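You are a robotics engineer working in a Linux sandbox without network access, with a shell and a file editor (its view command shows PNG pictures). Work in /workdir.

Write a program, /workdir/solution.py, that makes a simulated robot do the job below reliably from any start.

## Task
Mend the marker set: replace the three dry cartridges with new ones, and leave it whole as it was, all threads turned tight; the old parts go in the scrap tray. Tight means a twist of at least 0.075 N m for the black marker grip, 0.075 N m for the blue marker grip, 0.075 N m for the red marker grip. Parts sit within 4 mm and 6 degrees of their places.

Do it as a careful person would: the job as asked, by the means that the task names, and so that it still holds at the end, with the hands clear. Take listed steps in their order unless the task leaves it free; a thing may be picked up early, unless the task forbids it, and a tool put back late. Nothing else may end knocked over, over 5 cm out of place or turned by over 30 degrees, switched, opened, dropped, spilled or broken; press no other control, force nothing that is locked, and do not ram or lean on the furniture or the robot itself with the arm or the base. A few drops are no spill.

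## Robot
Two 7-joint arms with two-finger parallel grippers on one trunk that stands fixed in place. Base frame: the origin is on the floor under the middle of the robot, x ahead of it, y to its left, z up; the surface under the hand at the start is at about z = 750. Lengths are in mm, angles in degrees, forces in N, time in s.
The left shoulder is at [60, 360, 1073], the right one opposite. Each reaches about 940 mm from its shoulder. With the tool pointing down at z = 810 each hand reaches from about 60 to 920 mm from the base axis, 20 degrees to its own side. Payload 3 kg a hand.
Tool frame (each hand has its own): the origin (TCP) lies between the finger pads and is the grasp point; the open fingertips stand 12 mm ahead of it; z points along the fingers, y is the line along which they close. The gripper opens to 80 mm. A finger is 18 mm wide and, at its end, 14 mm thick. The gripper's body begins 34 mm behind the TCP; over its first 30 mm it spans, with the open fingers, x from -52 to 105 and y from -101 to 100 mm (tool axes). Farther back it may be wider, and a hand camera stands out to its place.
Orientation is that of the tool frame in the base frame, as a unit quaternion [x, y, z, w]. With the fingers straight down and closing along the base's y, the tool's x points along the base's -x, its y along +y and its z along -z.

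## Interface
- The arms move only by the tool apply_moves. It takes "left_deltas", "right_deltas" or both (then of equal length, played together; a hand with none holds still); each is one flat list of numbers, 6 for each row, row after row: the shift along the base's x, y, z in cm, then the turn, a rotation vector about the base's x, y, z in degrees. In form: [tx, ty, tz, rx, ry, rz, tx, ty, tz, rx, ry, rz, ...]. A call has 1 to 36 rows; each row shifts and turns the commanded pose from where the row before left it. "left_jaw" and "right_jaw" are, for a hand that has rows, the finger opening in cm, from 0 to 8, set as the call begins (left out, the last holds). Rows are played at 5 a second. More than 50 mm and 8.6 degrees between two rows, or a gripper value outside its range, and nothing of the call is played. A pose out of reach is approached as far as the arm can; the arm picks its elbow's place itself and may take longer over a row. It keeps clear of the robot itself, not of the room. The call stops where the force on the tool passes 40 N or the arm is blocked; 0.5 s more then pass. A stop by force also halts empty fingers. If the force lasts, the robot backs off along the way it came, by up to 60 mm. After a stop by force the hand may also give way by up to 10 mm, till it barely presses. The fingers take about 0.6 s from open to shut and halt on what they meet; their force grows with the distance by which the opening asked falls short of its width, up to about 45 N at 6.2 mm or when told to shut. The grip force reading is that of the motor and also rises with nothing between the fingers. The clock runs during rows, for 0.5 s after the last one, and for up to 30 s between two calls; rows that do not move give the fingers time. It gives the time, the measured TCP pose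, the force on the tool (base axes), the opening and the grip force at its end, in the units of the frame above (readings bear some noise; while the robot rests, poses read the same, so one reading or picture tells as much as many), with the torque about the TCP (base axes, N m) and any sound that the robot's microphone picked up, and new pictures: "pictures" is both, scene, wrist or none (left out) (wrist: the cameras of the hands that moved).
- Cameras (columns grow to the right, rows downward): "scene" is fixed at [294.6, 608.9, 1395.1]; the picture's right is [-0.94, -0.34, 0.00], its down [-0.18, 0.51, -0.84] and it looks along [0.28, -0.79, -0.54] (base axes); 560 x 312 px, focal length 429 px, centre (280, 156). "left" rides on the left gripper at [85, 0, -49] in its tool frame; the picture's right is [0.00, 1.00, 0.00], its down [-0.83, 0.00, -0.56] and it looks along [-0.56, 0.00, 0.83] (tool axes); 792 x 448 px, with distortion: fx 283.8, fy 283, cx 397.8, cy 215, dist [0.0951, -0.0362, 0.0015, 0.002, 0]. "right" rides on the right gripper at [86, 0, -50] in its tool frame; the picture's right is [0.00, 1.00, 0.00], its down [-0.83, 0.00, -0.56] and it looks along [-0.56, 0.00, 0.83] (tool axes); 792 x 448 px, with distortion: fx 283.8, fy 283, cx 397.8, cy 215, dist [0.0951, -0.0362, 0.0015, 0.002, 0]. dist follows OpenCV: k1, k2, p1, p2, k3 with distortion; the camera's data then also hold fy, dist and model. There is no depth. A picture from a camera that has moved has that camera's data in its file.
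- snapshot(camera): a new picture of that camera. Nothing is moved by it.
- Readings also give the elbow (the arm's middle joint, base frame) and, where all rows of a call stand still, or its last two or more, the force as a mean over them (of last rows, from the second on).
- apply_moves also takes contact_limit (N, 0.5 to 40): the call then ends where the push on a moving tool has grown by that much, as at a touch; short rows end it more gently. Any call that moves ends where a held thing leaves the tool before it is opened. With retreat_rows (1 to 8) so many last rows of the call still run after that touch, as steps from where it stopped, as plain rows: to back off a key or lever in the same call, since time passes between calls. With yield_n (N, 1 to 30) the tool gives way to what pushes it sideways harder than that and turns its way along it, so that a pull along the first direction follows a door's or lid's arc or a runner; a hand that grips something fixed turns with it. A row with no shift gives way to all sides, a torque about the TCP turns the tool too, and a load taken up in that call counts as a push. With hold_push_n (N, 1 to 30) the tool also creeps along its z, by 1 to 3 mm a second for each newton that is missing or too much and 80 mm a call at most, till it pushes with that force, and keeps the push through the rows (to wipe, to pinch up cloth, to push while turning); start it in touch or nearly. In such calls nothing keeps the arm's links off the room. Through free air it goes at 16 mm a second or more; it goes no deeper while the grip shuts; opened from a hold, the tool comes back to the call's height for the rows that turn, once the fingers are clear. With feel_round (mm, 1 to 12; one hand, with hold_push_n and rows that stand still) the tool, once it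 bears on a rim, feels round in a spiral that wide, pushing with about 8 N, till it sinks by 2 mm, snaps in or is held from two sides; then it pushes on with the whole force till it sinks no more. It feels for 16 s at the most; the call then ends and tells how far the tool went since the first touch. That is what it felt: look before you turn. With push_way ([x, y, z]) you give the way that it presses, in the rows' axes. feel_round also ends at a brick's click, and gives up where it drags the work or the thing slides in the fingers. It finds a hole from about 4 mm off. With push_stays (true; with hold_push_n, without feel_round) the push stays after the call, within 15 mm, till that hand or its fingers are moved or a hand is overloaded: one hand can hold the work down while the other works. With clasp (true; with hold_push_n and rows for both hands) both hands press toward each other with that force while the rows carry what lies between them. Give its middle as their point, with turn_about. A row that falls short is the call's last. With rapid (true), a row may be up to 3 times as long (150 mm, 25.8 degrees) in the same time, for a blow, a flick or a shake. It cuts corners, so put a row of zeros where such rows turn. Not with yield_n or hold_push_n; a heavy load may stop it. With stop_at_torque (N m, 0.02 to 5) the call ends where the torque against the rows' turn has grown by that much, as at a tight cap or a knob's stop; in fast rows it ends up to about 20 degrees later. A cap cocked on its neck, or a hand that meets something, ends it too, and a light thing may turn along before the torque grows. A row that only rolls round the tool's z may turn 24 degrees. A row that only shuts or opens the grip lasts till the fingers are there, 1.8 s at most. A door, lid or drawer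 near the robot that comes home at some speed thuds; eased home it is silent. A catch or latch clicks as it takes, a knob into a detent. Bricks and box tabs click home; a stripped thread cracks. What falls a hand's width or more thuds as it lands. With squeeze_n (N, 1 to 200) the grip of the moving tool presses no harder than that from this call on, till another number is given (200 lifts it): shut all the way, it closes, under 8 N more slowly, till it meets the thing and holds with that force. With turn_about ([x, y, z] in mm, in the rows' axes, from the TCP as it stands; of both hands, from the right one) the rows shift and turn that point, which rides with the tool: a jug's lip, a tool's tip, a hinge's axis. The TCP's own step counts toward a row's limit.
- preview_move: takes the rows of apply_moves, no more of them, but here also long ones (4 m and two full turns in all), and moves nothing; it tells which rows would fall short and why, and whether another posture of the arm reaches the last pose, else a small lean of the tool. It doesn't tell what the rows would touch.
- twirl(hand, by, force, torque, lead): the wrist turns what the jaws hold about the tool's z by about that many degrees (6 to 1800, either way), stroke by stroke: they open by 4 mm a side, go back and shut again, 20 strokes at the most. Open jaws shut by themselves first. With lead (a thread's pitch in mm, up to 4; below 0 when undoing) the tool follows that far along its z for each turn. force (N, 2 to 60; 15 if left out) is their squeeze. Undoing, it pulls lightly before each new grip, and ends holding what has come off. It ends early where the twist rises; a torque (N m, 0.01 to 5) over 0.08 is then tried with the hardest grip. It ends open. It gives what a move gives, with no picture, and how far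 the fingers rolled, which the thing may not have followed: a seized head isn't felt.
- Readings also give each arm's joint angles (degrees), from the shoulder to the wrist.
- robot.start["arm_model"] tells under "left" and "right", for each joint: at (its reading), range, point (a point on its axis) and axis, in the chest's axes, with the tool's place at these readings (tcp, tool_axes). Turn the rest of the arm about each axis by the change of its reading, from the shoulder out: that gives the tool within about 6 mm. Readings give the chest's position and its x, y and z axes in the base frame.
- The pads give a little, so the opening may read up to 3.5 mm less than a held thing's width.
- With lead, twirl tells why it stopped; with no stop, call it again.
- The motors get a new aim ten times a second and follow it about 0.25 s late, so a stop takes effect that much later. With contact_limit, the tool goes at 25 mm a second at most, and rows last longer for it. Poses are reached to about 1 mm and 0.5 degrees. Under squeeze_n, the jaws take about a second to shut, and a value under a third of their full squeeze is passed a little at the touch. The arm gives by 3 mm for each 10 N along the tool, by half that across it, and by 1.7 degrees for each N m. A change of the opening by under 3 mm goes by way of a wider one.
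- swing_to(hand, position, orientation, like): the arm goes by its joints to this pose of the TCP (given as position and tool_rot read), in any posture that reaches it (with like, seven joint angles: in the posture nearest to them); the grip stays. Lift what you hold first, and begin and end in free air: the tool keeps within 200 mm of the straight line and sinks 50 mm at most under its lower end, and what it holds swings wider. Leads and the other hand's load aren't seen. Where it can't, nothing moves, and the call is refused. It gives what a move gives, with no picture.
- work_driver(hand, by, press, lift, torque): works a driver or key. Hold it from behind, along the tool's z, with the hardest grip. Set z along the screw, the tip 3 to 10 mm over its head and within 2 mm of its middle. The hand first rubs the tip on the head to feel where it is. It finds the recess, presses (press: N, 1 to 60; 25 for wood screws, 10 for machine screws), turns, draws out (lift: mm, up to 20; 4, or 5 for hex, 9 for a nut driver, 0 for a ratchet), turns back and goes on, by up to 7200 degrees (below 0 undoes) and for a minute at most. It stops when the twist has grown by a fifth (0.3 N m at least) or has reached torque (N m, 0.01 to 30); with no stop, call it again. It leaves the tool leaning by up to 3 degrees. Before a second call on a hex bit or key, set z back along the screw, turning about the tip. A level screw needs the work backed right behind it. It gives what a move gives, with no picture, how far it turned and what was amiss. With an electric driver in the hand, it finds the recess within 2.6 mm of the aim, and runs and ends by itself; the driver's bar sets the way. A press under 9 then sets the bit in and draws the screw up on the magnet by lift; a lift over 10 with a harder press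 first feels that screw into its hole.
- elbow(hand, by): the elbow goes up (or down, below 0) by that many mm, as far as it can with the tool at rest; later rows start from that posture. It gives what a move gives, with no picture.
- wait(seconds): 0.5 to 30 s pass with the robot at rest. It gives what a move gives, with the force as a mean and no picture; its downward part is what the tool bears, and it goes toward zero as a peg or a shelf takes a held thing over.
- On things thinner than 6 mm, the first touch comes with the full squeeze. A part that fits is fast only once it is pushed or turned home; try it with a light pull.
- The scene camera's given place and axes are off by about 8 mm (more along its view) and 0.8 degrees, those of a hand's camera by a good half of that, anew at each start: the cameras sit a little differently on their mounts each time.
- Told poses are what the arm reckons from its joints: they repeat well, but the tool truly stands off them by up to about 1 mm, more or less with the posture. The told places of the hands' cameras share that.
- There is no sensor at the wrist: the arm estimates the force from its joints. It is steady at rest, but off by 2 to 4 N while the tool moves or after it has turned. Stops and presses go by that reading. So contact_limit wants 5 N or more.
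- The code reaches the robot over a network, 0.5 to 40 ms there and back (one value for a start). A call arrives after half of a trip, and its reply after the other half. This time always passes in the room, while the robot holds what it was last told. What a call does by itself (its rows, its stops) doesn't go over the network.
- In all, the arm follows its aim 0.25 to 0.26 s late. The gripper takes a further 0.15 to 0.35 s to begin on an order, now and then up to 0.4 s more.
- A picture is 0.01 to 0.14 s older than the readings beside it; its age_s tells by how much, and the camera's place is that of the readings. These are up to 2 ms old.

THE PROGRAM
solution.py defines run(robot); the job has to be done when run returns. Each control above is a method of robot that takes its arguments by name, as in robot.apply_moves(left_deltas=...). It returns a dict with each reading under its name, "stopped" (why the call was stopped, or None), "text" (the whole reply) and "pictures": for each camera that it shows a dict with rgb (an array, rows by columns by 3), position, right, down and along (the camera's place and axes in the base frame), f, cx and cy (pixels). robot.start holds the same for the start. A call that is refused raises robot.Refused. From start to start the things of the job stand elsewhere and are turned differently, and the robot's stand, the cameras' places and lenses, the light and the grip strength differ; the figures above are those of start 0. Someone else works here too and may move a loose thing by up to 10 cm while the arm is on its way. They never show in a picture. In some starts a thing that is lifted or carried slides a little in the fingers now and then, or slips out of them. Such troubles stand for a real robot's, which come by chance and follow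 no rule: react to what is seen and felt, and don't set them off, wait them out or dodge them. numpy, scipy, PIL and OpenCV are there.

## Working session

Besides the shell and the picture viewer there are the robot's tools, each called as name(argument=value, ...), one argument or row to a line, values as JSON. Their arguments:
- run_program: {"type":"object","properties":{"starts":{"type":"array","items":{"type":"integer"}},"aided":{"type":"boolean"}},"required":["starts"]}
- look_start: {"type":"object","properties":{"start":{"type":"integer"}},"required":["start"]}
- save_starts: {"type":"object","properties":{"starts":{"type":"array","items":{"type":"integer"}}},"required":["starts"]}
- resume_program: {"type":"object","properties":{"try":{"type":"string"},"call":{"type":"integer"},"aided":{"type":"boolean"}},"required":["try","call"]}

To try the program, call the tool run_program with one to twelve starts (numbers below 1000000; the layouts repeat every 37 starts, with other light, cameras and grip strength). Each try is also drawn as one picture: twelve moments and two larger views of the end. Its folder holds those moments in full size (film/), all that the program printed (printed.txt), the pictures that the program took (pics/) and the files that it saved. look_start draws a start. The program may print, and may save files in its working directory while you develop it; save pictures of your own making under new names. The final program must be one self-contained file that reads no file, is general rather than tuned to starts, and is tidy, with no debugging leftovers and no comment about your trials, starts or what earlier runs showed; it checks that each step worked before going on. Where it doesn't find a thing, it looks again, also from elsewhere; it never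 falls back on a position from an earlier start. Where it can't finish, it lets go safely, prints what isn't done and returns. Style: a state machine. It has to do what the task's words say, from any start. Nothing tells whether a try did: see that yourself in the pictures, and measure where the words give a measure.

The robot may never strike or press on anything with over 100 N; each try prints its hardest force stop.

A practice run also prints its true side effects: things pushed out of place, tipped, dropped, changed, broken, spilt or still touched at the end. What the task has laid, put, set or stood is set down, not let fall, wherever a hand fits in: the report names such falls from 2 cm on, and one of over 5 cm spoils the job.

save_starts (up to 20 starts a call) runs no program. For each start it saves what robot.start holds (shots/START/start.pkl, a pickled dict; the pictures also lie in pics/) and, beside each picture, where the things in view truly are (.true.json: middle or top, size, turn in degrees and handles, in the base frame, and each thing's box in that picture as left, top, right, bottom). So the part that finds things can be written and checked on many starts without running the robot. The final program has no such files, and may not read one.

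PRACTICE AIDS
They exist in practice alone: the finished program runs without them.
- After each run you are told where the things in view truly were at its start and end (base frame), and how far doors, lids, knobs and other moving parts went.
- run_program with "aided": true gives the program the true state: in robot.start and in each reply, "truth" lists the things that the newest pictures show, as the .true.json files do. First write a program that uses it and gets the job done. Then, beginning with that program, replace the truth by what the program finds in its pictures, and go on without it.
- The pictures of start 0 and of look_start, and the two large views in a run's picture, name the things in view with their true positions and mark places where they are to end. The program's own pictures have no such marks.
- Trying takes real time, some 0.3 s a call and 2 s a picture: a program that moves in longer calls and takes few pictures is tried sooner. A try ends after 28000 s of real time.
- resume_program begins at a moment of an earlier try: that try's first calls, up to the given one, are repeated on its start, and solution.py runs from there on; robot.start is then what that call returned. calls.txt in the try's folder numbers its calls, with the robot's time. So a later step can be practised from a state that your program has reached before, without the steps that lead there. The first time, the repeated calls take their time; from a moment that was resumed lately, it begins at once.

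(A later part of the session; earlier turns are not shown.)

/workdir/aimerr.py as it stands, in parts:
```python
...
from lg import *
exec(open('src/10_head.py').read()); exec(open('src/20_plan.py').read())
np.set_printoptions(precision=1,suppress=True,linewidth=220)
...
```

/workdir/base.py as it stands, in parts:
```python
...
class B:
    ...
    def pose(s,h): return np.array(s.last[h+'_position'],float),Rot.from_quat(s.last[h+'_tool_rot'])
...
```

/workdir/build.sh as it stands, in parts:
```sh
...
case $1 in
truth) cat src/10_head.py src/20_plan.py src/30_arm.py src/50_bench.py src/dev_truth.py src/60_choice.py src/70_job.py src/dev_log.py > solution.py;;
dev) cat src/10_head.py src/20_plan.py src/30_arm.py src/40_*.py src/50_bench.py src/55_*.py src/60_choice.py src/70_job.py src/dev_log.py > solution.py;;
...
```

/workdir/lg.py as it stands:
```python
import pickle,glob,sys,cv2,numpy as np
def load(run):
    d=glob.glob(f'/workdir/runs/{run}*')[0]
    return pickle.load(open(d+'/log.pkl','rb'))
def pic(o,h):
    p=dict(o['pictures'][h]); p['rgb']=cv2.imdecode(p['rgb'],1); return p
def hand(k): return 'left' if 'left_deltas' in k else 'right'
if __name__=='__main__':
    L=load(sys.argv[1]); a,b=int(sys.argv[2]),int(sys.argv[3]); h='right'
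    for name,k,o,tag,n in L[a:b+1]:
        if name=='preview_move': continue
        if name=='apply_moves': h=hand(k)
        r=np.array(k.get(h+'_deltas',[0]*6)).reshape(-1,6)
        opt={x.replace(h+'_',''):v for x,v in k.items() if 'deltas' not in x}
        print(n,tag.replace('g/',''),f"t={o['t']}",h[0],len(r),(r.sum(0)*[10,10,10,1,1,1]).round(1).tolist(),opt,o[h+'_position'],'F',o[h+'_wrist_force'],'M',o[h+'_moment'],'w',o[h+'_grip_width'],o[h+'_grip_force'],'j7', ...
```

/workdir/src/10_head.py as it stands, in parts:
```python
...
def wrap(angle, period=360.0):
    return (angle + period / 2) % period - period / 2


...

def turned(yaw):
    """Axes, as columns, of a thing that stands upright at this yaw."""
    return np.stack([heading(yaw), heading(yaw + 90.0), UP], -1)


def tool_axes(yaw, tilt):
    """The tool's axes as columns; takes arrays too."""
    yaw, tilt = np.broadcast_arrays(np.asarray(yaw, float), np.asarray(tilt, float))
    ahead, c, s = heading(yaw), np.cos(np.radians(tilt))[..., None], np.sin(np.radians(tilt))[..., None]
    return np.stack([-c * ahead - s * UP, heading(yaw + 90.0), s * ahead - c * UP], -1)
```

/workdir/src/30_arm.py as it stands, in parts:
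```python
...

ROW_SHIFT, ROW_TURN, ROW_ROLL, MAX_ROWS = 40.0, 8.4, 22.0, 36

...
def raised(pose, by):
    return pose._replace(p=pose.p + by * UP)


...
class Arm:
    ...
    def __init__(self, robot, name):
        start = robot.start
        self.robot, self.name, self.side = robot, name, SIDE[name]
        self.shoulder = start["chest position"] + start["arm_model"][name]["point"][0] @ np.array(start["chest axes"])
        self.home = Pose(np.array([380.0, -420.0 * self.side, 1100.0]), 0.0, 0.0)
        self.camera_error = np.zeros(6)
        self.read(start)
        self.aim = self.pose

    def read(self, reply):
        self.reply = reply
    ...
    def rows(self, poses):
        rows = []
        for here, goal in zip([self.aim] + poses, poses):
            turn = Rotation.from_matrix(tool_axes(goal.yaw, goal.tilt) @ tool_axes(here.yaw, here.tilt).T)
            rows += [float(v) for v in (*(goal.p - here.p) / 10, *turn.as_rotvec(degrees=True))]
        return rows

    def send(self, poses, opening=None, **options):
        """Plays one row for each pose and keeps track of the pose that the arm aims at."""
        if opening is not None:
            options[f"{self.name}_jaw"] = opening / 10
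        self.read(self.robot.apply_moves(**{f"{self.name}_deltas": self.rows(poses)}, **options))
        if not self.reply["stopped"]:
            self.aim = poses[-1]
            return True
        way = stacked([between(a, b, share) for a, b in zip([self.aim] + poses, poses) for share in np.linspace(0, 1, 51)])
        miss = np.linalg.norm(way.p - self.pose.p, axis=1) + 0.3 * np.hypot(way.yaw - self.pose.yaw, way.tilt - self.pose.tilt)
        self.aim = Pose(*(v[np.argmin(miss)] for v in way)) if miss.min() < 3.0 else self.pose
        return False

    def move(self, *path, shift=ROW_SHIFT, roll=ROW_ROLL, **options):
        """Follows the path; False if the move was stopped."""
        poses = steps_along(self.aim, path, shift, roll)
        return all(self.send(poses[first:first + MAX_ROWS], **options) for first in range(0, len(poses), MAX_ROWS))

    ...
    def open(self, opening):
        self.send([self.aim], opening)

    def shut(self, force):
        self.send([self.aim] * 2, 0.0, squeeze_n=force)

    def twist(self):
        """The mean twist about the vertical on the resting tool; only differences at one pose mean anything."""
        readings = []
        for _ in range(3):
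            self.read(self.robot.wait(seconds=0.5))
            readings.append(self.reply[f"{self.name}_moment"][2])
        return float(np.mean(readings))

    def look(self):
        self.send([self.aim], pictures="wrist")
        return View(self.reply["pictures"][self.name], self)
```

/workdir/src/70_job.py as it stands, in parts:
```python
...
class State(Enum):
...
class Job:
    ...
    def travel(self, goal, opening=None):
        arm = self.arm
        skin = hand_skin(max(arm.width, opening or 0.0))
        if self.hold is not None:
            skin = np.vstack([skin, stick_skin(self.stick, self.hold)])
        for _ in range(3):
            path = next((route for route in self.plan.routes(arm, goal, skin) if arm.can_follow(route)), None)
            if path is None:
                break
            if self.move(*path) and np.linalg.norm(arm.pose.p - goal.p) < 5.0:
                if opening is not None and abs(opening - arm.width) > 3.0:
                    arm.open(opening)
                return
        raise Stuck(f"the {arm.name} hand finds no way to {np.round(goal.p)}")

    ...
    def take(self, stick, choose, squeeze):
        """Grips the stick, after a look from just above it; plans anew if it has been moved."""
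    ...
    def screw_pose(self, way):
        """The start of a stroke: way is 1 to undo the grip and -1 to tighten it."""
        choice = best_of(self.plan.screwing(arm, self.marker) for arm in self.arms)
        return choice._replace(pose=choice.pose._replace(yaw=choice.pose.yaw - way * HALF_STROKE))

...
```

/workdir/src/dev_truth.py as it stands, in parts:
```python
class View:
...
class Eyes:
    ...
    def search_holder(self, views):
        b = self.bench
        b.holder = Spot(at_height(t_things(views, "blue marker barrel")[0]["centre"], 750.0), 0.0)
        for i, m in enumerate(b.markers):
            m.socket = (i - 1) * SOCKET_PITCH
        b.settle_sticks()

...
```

```bash
cd /workdir && for r in 011 012_start1_ 012_start6 012_start19; do :; done; sed -i 's|glob.glob(f./workdir/runs/{run}\*.)\[0\]|(glob.glob(f"/workdir/runs/{run}") or glob.glob(f"/workdir/runs/{run}*"))[0]|' lg.py; for r in 011 012_start1 012_start6 012_start19; do echo $r; python3 aimerr.py $r 0 999 | grep -E "pull/take |scrap/let_go|fetch/take |insert/let" | sed 's/err.*J/J/'; done; python3 aimerr.py 012_start1 0 75 | sed 's/J .*//'
```

```text
011
137 red:g/pull/take l [579.9 -61.7 846. ] y-180 t-70 J [8, 46, 43, 116, -133, 72, -40] model 525 52 -28 
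146 red:g/scrap/let_go l [ 585.1 -172.7  783.1] y-68 t6 J [10, 71, 52, 75, -58, 55, 2] model 647 41 -26 
155 blue:g/pull/take l [578.7  -4.8 845.2] y-130 t-70 J [22, 54, 38, 94, -91, 101, -35] model 597 81 -38 
164 blue:g/scrap/let_go l [ 585.1 -175.2  787.7] y-68 t2 J [14, 70, 49, 71, -53, 60, 0] model 660 48 -23 
173 black:g/pull/take l [579.6  53.3 845.5] y100 t-70 J [-50, 80, 72, 129, 30, 2, 57] model 482 60 26 
182 black:g/scrap/let_go l [ 584.6 -175.4  787.9] y-68 t2 J [13, 71, 51, 71, -56, 61, 1] model 659 47 -23 
191 red:g/fetch/take l [690.5  84.4 841. ] y-50 t0 J [-18, 57, 53, 91, -52, 59, 1] model 600 45 -27 
200 red:g/insert/let_go l [578.5 -63.4 847.4] y10 t0 J [0, 49, 46, 97, -43, 53, 74] model 582 44 49 
209 blue:g/fetch/take l [688.9 126.9 841.8] y30 t0 J [-15, 48, 42, 97, -39, 51, 73] model 583 43 51 
218 blue:g/insert/let_go l [579.7  -4.5 847.4] y10 t0 J [-8, 45, 48, 105, -43, 50, 71] model 547 40 45 
227 black:g/fetch/take l [692.8  41.7 841.6] y20 t0 J [-5, 54, 42, 85, -41, 57, 68] model 621 48 47 
236 black:g/insert/let_go l [578.7  52.9 847.8] y20 t0 J [-14, 39, 46, 113, -40, 45, 77] model 515 36 51 
012_start1
127 red:pull/take r [731.5 -14.1 846.2] y170 t-46 J [-112, -59, 134, 100, -4, 4, -116] model 607 27 -70 
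136 red:scrap/let_go r [856.6 -90.3 781.8] y61 t30 J [-144, -80, 136, 49, 82, 54, -78] model 701 38 -68 
145 blue:pull/take r [732.1  43.3 847.3] y160 t-46 J [-99, -80, 117, 84, 37, 27, -128] model 641 40 -73 
154 blue:scrap/let_go r [840.2 -88.9 793.8] y61 t22 J [-140, -79, 130, 53, 77, 58, -72] model 695 41 -59 
163 black:pull/take r [732.1 101.  847.3] y170 t-46 J [-100, -82, 117, 76, 42, 26, -136] model 660 35 -80 
172 black:scrap/let_go r [841.  -88.6 794.4] y61 t22 J [-139, -79, 130, 52, 78, 59, -72] model 696 42 -59 
183 red:fetch/take l [810.6 104.8 841.3] y-60 t5 J [8, 62, 18, 58, -14, 58, -37] model 692 57 -44 
196 red:insert/let_go l [725.7 -11.3 848. ] y-30 t5 J [19, 52, 14, 75, -14, 50, 6] model 657 49 -1 
205 blue:fetch/take l [819.6 146.8 842.9] y-20 t5 J [9, 59, 11, 62, -10, 55, 0] model 685 54 -5 
012_start6
122 red:pull/take r [ 729.4 -161.7  846. ] y-100 t-62 J [-135, -58, 130, 98, 112, 87, 48] model 589 59 45 
131 red:scrap/let_go r [ 831.9 -266.7  781.9] y54 t14 J [-143, -76, 126, 67, 75, 61, -79] model 666 41 -60 
140 blue:pull/take r [ 729.5 -102.9  846.6] y160 t-62 J [-96, -82, 118, 107, 42, -1, -132] model 572 42 -41 
149 blue:scrap/let_go r [ 816.3 -262.8  795.8] y54 t6 J [-139, -76, 121, 68, 70, 66, -74] model 665 47 -51 
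158 black:pull/take r [729.7 -45.8 847.9] y170 t-62 J [-98, -79, 123, 102, 45, -8, -143] model 587 37 -41 
169 black:scrap/let_go r [ 833.3 -267.6  787.6] y54 t10 J [-143, -78, 123, 63, 73, 65, -76] model 674 45 -55 
178 red:fetch/take r [818.6   2.2 841.6] y30 t15 J [-130, -82, 117, 46, 71, 62, -23] model 704 48 -5 
187 red:insert/let_go r [ 729.7 -159.6  848.2] y70 t15 J [-120, -60, 121, 94, 75, 61, -95] model 585 36 -71 
198 blue:fetch/take l [828.7  45.1 843.8] y-20 t15 J [-134, -73, 132, 54, 54, 54, -16] model 694 44 3 
209 blue:insert/let_go l [ 725.9 -102.6  848.3] y-30 t15 J [-117, -68, 133, 65, 53, 51, -16] model 674 40 6 
220 black:fetch/take r [806.6 -35.6 841.8] y20 t10 J [-127, -80, 115, 54, 70, 67, -17] model 692 50 4 
231 black:insert/let_go r [728.4 -43.8 848.1] y80 t10 J [-116, -67, 120, 79, 70, 67, -87] model 633 45 -64 
012_start19
126 red:pull/take r [729.8  37.  847. ] y170 t-46 J [7, 55, 35, 85, -99, 48, -73] model 627 30 -74 
135 red:scrap/let_go r [833.9 -81.5 785.6] y67 t30 J [-11, 79, 49, 61, -33, 37, -46] model 689 39 -77 
144 blue:pull/take r [728.8  95.4 846.2] y170 t-46 J [17, 60, 32, 75, -93, 50, -77] model 655 35 -79 
153 blue:scrap/let_go r [816.8 -80.4 794.6] y67 t22 J [-8, 73, 43, 64, -32, 41, -41] model 681 40 -67 
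162 black:pull/take r [729.3 152.4 848.1] y180 t-46 J [22, 65, 30, 65, -91, 44, -87] model 676 30 -91 
171 black:scrap/let_go r [815.5 -82.7 796.1] y67 t22 J [-6, 70, 37, 66, -24, 40, -44] model 679 40 -67 
182 red:fetch/take l [832.6 189.6 841.9] y-30 t5 J [6, 60, 10, 61, -8, 56, -15] model 688 56 -19 
191 red:insert/let_go l [726.4  36.5 848.1] y10 t5 J [24, 48, 3, 81, -7, 48, 40] model 640 48 39 
200 blue:fetch/take l [822.7 231.7 841.5] y-10 t5 J [5, 55, 6, 70, -6, 51, 2] model 670 51 -1 
209 blue:insert/let_go l [726.4  94.4 848. ] y10 t5 J [18, 43, 5, 89, -8, 44, 37] model 616 44 34 
218 black:fetch/take l [843.2 147.2 841.7] y-20 t9 J [9, 62, 10, 58, -10, 51, -1] model 692 51 -6 
227 black:insert/let_go l [728.  154.1 847.5] y-80 t10 J [-7, 44, 26, 95, -13, 41, -59] model 598 42 -74 
2 survey/use/travel/move l [ 379.2  420.  1100.2] y-0 t0 err [-0.8  0.   0.2] [-0.1 -0.1 -0. ] 
4 survey/travel/move r [653.9  15.  934.4] y0 t30 err [-0.1  0.  -0.6] [-0. -0.  0.] 
5 survey r [654.   15.  934.3] y0 t30 err [ 0.   0.  -0.7] [-0.  -0.1  0.1] 
7 survey/travel/move r [703.5 -30.2 939.3] y-25 t-0 err [-0.5 -0.2 -0.7] [ 0.3 -0.1  0. ] 
8 survey r [703.6 -30.1 939.5] y-25 t-0 err [-0.4 -0.1 -0.5] [ 0.3 -0.1  0. ] 
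10 survey/travel/move r [698.9  24.7 939.9] y85 t-0 err [-0.1 -0.3 -0.1] [-0.2  0.1  0.2] 
11 survey r [698.9  24.7 940. ] y85 t-0 err [-0.1 -0.3  0. ] [-0.2  0.1  0.1] 
13 survey/travel/move r [673.4  -0.1 938.9] y185 t-0 err [-0.6 -0.1 -1.1] [-0.1 -0.1  0.2] 
14 survey r [673.7  -1.  939.6] y185 t-0 err [-0.3 -1.  -0.4] [-0.1 -0.1  0. ] 
16 survey/use/travel/move r [ 380.5 -420.9 1100.9] y0 t0 err [ 0.5 -0.9  0.9] [ 0.2 -0.1  0.1] 
18 survey/travel/move l [652.9  74.8 933.7] y0 t30 err [-1.1 -0.2 -1.3] [-0.2 -0.   0.2] 
19 survey l [653.   75.  934.1] y0 t30 err [-1.   0.  -0.9] [-0.2 -0.   0.2] 
21 survey/travel/move l [702.4 119.3 938.8] y25 t-0 err [-1.6 -0.7 -1.2] [-0.1 -0.  -0.2] 
22 survey l [702.9 119.  939.1] y25 t-0 err [-1.1 -1.  -0.9] [-0.1 -0.  -0.2] 
24 survey/travel/move l [697.9  64.8 939.1] y-85 t0 err [-1.1 -0.2 -0.9] [-0.2 -0.  -0.1] 
25 survey l [697.8  64.9 939.2] y-85 t0 err [-1.2 -0.1 -0.8] [-0.2 -0.  -0.1] 
27 survey/travel/move l [672.3  90.2 939.2] y-185 t0 err [-1.7  0.2 -0.8] [-0.1  0.1  0.1] 
28 survey l [672.3  90.  939.3] y-185 t0 err [-1.7  0.  -0.7] [-0.1  0.1  0.2] 
30 unscrew/take/use/travel/move l [ 379.1  421.  1100. ] y0 t-0 err [-0.9  1.   0. ] [-0.1 -0.   0. ] 
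32 red:unscrew/take/travel/move r [729.8 -13.4 920. ] y-58 t-0 err [ 0.8 -0.4  0.1] [ 0.1  0.1 -0.2] 
33 red:unscrew/take/travel r [729.8 -13.  920.4] y-58 t-0 err [0.8 0.  0.5] [ 0.1 -0.1 -0.2] 
34 red:unscrew/take/find r [729.8 -13.  920.4] y-58 t-0 err [0.8 0.  0.5] [ 0.2  0.  -0.1] 
35 red:unscrew/take/move r [729.6 -13.2 911.9] y-58 t-0 err [ 0.6 -0.2  0. ] [ 0.1  0.1 -0.2] 
36 red:unscrew/take/feel r [729.8 -13.  862.6] y-58 t-0 err [0.8 0.  0.7] [ 0.1  0.1 -0.2] 
37 red:unscrew/take r [729.9 -12.9 862.7] y-58 t-0 err [0.9 0.1 0.8] [ 0.1  0.1 -0.2] 
38 red:unscrew/screw/stroke r [729.5 -13.2 864. ] y203 t-0 err [ 0.5 -0.2  0.7] [ 0.2 -0.2  0.3] 
39 red:unscrew/screw/stroke r [729.5 -13.2 864. ] y203 t-0 err [ 0.5 -0.2  0.7] [ 0.  -0.2  0.2] 
40 red:unscrew/screw/stroke r [729.6 -13.3 864.1] y-58 t0 err [ 0.6 -0.3  0.8] [-0.1 -0.2 -0.4] 
41 red:unscrew/screw/stroke r [729.6 -13.1 863.8] y-57 t0 err [ 0.6 -0.1  0.5] [-0.1 -0.2  0.2] 
42 red:unscrew/screw/stroke r [729.7 -13.3 865.2] y202 t-0 err [ 0.7 -0.3  0.4] [ 0.1 -0.1 -0. ] 
43 red:unscrew/screw/stroke r [729.7 -13.3 865.1] y202 t-0 err [ 0.7 -0.3  0.3] [ 0.2  0.  -0. ] 
44 red:unscrew/screw/stroke r [729.9 -13.2 864.7] y-58 t0 err [ 0.9 -0.2 -0.1] [-0.2  0.1 -0.7] 
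45 red:unscrew/screw/stroke r [729.4 -13.1 864.4] y-57 t0 err [ 0.4 -0.1 -0.4] [-0.1  0.2  0.1] 
46 red:unscrew/screw/stroke r [729.9 -13.2 865.6] y202 t0 err [ 0.9 -0.2 -0.4] [-0.2 -0.  -0.2] 
47 red:unscrew/move r [729.9 -13.3 884.4] y202 t0 err [ 0.9 -0.3  0.4] [-0.2 -0.  -0. ] 
48 red:unscrew r [729.8 -13.3 884.1] y202 t0 err [ 0.8 -0.3  0.1] [-0.2 -0.  -0. ] 
49 red:unscrew/move r [729.7 -13.  904.1] y202 t0 err [0.7 0.  0.1] [-0.2 -0.   0.1] 
51 red:park/travel/move r [670.7 -59.8 884.9] y0 t-0 err [ 1.7 -0.8 -0.1] [-0.1  0.3  0.3] 
52 red:park r [670.4 -59.8 885.4] y-0 t-0 err [ 1.4 -0.8  0.4] [-0.1  0.3 -0.1] 
53 red:park/move r [670.6 -60.8 802.7] y-0 t-0 err [ 1.6 -1.8  0.2] [ 0.1 -0.  -0.2] 
54 red:park/feel r [670.3 -60.  788.1] y-0 t-0 err [ 1.3 -1.   0. ] [ 0.1 -0.  -0.2] 
55 red:park/feel r [670.5 -59.9 791.4] y-0 t-0 err [ 1.5 -0.9  0.3] [ 0.1 -0.  -0.2] 
56 red:park/feel r [670.2 -59.8 788.4] y-0 t-0 err [ 1.2 -0.8  0. ] [ 0.1 -0.  -0.2] 
57 red:park/let_go r [670.2 -59.7 788.4] y-0 t-0 err [ 1.2 -0.7  0. ] [ 0.1 -0.  -0.2] 
58 red:park/move r [669.9 -59.8 884.7] y-0 t-0 err [ 0.9 -0.8 -0.3] [ 0.1 -0.  -0.2] 
59 red:park/find r [670.1 -60.1 884.5] y-0 t-0 err [ 1.1 -1.1 -0.5] [ 0.1 -0.  -0.2] 
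61 unscrew/take/use/travel/move r [ 381.5 -421.4 1100.1] y-0 t-0 err [ 1.5 -1.4  0.1] [ 0.2 -0.  -0.2] 
63 lue:unscrew/take/travel/move l [727.5  46.2 919.9] y-200 t0 err [-1.5  1.2  0. ] [ 0.5 -0.1 -0.1] 
64 blue:unscrew/take/travel l [727.3  46.9 919.9] y-200 t-0 err [-1.7  1.9  0. ] [ 0.1 -0.2 -0.2] 
65 blue:unscrew/take/find l [727.3  47.  919.9] y-200 t-0 err [-1.7  2.   0. ] [ 0.1 -0.2 -0.2] 
66 blue:unscrew/take/move l [727.4  47.  912.2] y-200 t-0 err [-1.6  2.   0.3] [ 0.1 -0.2 -0.2] 
67 blue:unscrew/take/feel l [727.5  46.9 862.4] y-200 t-0 err [-1.5  1.9  0.5] [ 0.1 -0.2 -0.2] 
68 blue:unscrew/take l [727.5  46.9 861.8] y-200 t-0 err [-1.5  1.9 -0.1] [ 0.1 -0.2 -0.2] 
69 blue:unscrew/screw/stroke l [728.   46.5 862.8] y60 t-0 err [-1.   1.5 -0.5] [-0.3 -0.3  0.1] 
70 blue:unscrew/screw/stroke l [728.   46.7 862.8] y60 t0 err [-1.   1.7 -0.5] [ 0.  0. -0.] 
71 blue:unscrew/screw/stroke l [727.6  46.9 862.8] y-200 t-0 err [-1.4  1.9 -0.5] [ 0.3 -0.2 -0.2] 
72 blue:unscrew/screw/stroke l [727.5  46.8 862.8] y-200 t-0 err [-1.5  1.8 -0.5] [ 0.3 -0.2 -0.1] 
73 blue:unscrew/screw/stroke l [728.2  46.8 864.4] y60 t-0 err [-0.8  1.8 -0.4] [-0.1 -0.2  0.1] 
74 blue:unscrew/screw/stroke l [728.   46.8 864.4] y60 t0 err [-1.   1.8 -0.4] [-0.1 -0.3  0.1] 
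75 blue:unscrew/screw/stroke l [727.7  47.  864.3] y-201 t-0 err [-1.3  2.  -0.5] [ 0.1 -0.2 -0.6] 
```

```bash
cd /workdir && python3 - <<'EOF'
s=open('src/30_arm.py').read()
s=s.replace('''        rows = []
        for here, goal in zip([self.aim] + poses, poses):
            turn = Rotation.from_matrix(tool_axes(goal.yaw, goal.tilt) @ tool_axes(here.yaw, here.tilt).T)
            rows += [float(v) for v in (*(goal.p - here.p) / 10, *turn.as_rotvec(degrees=True))]
        return rows
''','''        p, axes, rows = self.aim.p + self.drift[:3], rotation(self.drift[3:]) @ tool_axes(*self.aim[1:]), []
        for goal in poses:
            turn = Rotation.from_matrix(tool_axes(*goal[1:]) @ axes.T).as_rotvec(degrees=True)
            rows += [float(v) for v in (*(goal.p - p) / 10, *turn)]
            p, axes = goal.p, tool_axes(*goal[1:])
        return rows

    def note_drift(self):
        """In free air, most of the gap between aim and reading is drift; the next row takes it out."""
        turn = Rotation.from_matrix(self.axes @ tool_axes(*self.aim[1:]).T).as_rotvec(degrees=True)
        if np.linalg.norm(self.pose.p - self.aim.p) > 4.0 or np.linalg.norm(turn) > 1.2:
            self.aim = self.pose
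        else:
            self.drift = 0.7 * np.concatenate([self.pose.p - self.aim.p, turn])
''')
s=s.replace('''**{f"{self.name}_deltas": self.rows(poses)}, **options))
''','''**{f"{self.name}_deltas": self.rows(poses)}, **options))
        self.drift = np.zeros(6)
''')
s=s.replace("        self.aim = self.pose\n\n    def read","        self.aim, self.drift = self.pose, np.zeros(6)\n\n    def read")
s=s.replace('''        self.send([self.aim], pictures="wrist")
''','''        self.send([self.aim], pictures="wrist")
        self.note_drift()
''')
s=s.replace("40.0, 8.4, 22.0, 36","40.0, 7.6, 22.0, 36")
open('src/30_arm.py','w').write(s)
s=open('src/10_head.py').read()
s=s.replace('''def turned(yaw):''','''def rotation(vector):
    return Rotation.from_rotvec(vector, degrees=True).as_matrix()


def turned(yaw):''')
open('src/10_head.py','w').write(s)
s=open('src/70_job.py').read()
s=s.replace('''            if self.move(*path) and np.linalg.norm(arm.pose.p - goal.p) < 5.0:
''','''            arrived = self.move(*path)
            arm.note_drift()
            if arrived and np.linalg.norm(arm.pose.p - goal.p) < 6.0:
''')
open('src/70_job.py','w').write(s)
EOF
cat > src/exp_torque.py <<'EOF'


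def survey(self):
    first = [View(self.robot.start["pictures"][arm.name], arm) for arm in self.arms]
    self.eyes.search_holder(first)
    self.marker = m = self.bench.markers[1]
    self.take(m.grip, lambda: self.screw_pose(0), 3.0)
    arm, self.hold = self.arm, None
    mid = arm.aim
    def Y(d): return mid._replace(yaw=mid.yaw + d)
    def rel():
        arm.send([arm.aim], pictures="wrist")
        T = {t["name"]: t for t in arm.reply["truth"]}
        h = T.get("refill holder", {})
        return wrap(T["blue marker grip"]["yaw"] - T["blue marker barrel"]["yaw"]), T["blue marker barrel"]["yaw"], h.get("centre"), h.get("yaw")
    def breakaway():
        r0 = rel()[0]
        for sq in (3, 5, 7, 9, 12, 15, 19, 25, 40):
            arm.open(33); arm.move(Y(0)); arm.shut(sq); arm.move(Y(30), roll=8)
            r = rel()
            if abs(wrap(r[0] - r0)) > 4:
                print("  BREAKAWAY at", sq, arm.reply[arm.name + "_grip_force"], r); return
        print("  NO BREAKAWAY")
    def test(tag, sq, tq):
        arm.open(33); arm.move(Y(22)); arm.move(Y(18)); arm.shut(sq)
        ok = arm.move(Y(-18), roll=3.0, stop_at_torque=tq)
        a0 = arm.reply[arm.name + "_moment"][2]; g = arm.reply[arm.name + "_grip_force"]
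        y = arm.pose.yaw - mid.yaw
        a = arm.twist(); arm.open(33); b = arm.twist()
        print(f"  {tag} sq {sq}/{g} tq {tq} stopped {not ok} after {18 - y:.0f} deg  rest diff {a0 - b:.2f} {a - b:.2f}")
    breakaway()
    arm.open(33); arm.move(Y(-100)); arm.shut(20); arm.move(Y(110))
    for tq in (0.1, 0.1, 0.15, 0.15): test("free", 22, tq)
    arm.open(33); arm.move(Y(130)); arm.shut(17); arm.move(Y(-130)); print("  tightened", rel())
    breakaway()
    arm.open(33); arm.move(Y(100)); arm.shut(17); arm.move(Y(0)); print("  tightened", rel())
    for tq in (0.1, 0.15, 0.15, 0.2): test("tight", 24, tq)
    print("  after tests", rel())
    arm.move(Y(0))
    t = arm.reply["t"]
    o = self.robot.twirl(hand=arm.name, by=90, force=15, torque=0.13, lead=2)
    arm.read(o); arm.aim = arm.pose
    print("  twirl", o["t"] - t, o["stopped"], o.get("fingers rolled"), o.get("strokes"), rel())
    breakaway()
    arm.open(33); arm.move(raised(mid, 70))
    return State.END
Job.survey = survey
EOF
cat src/10_head.py src/20_plan.py src/30_arm.py src/50_bench.py src/dev_truth.py src/60_choice.py src/70_job.py src/exp_torque.py src/dev_log.py > solution.py
```

```text
(no output)
```

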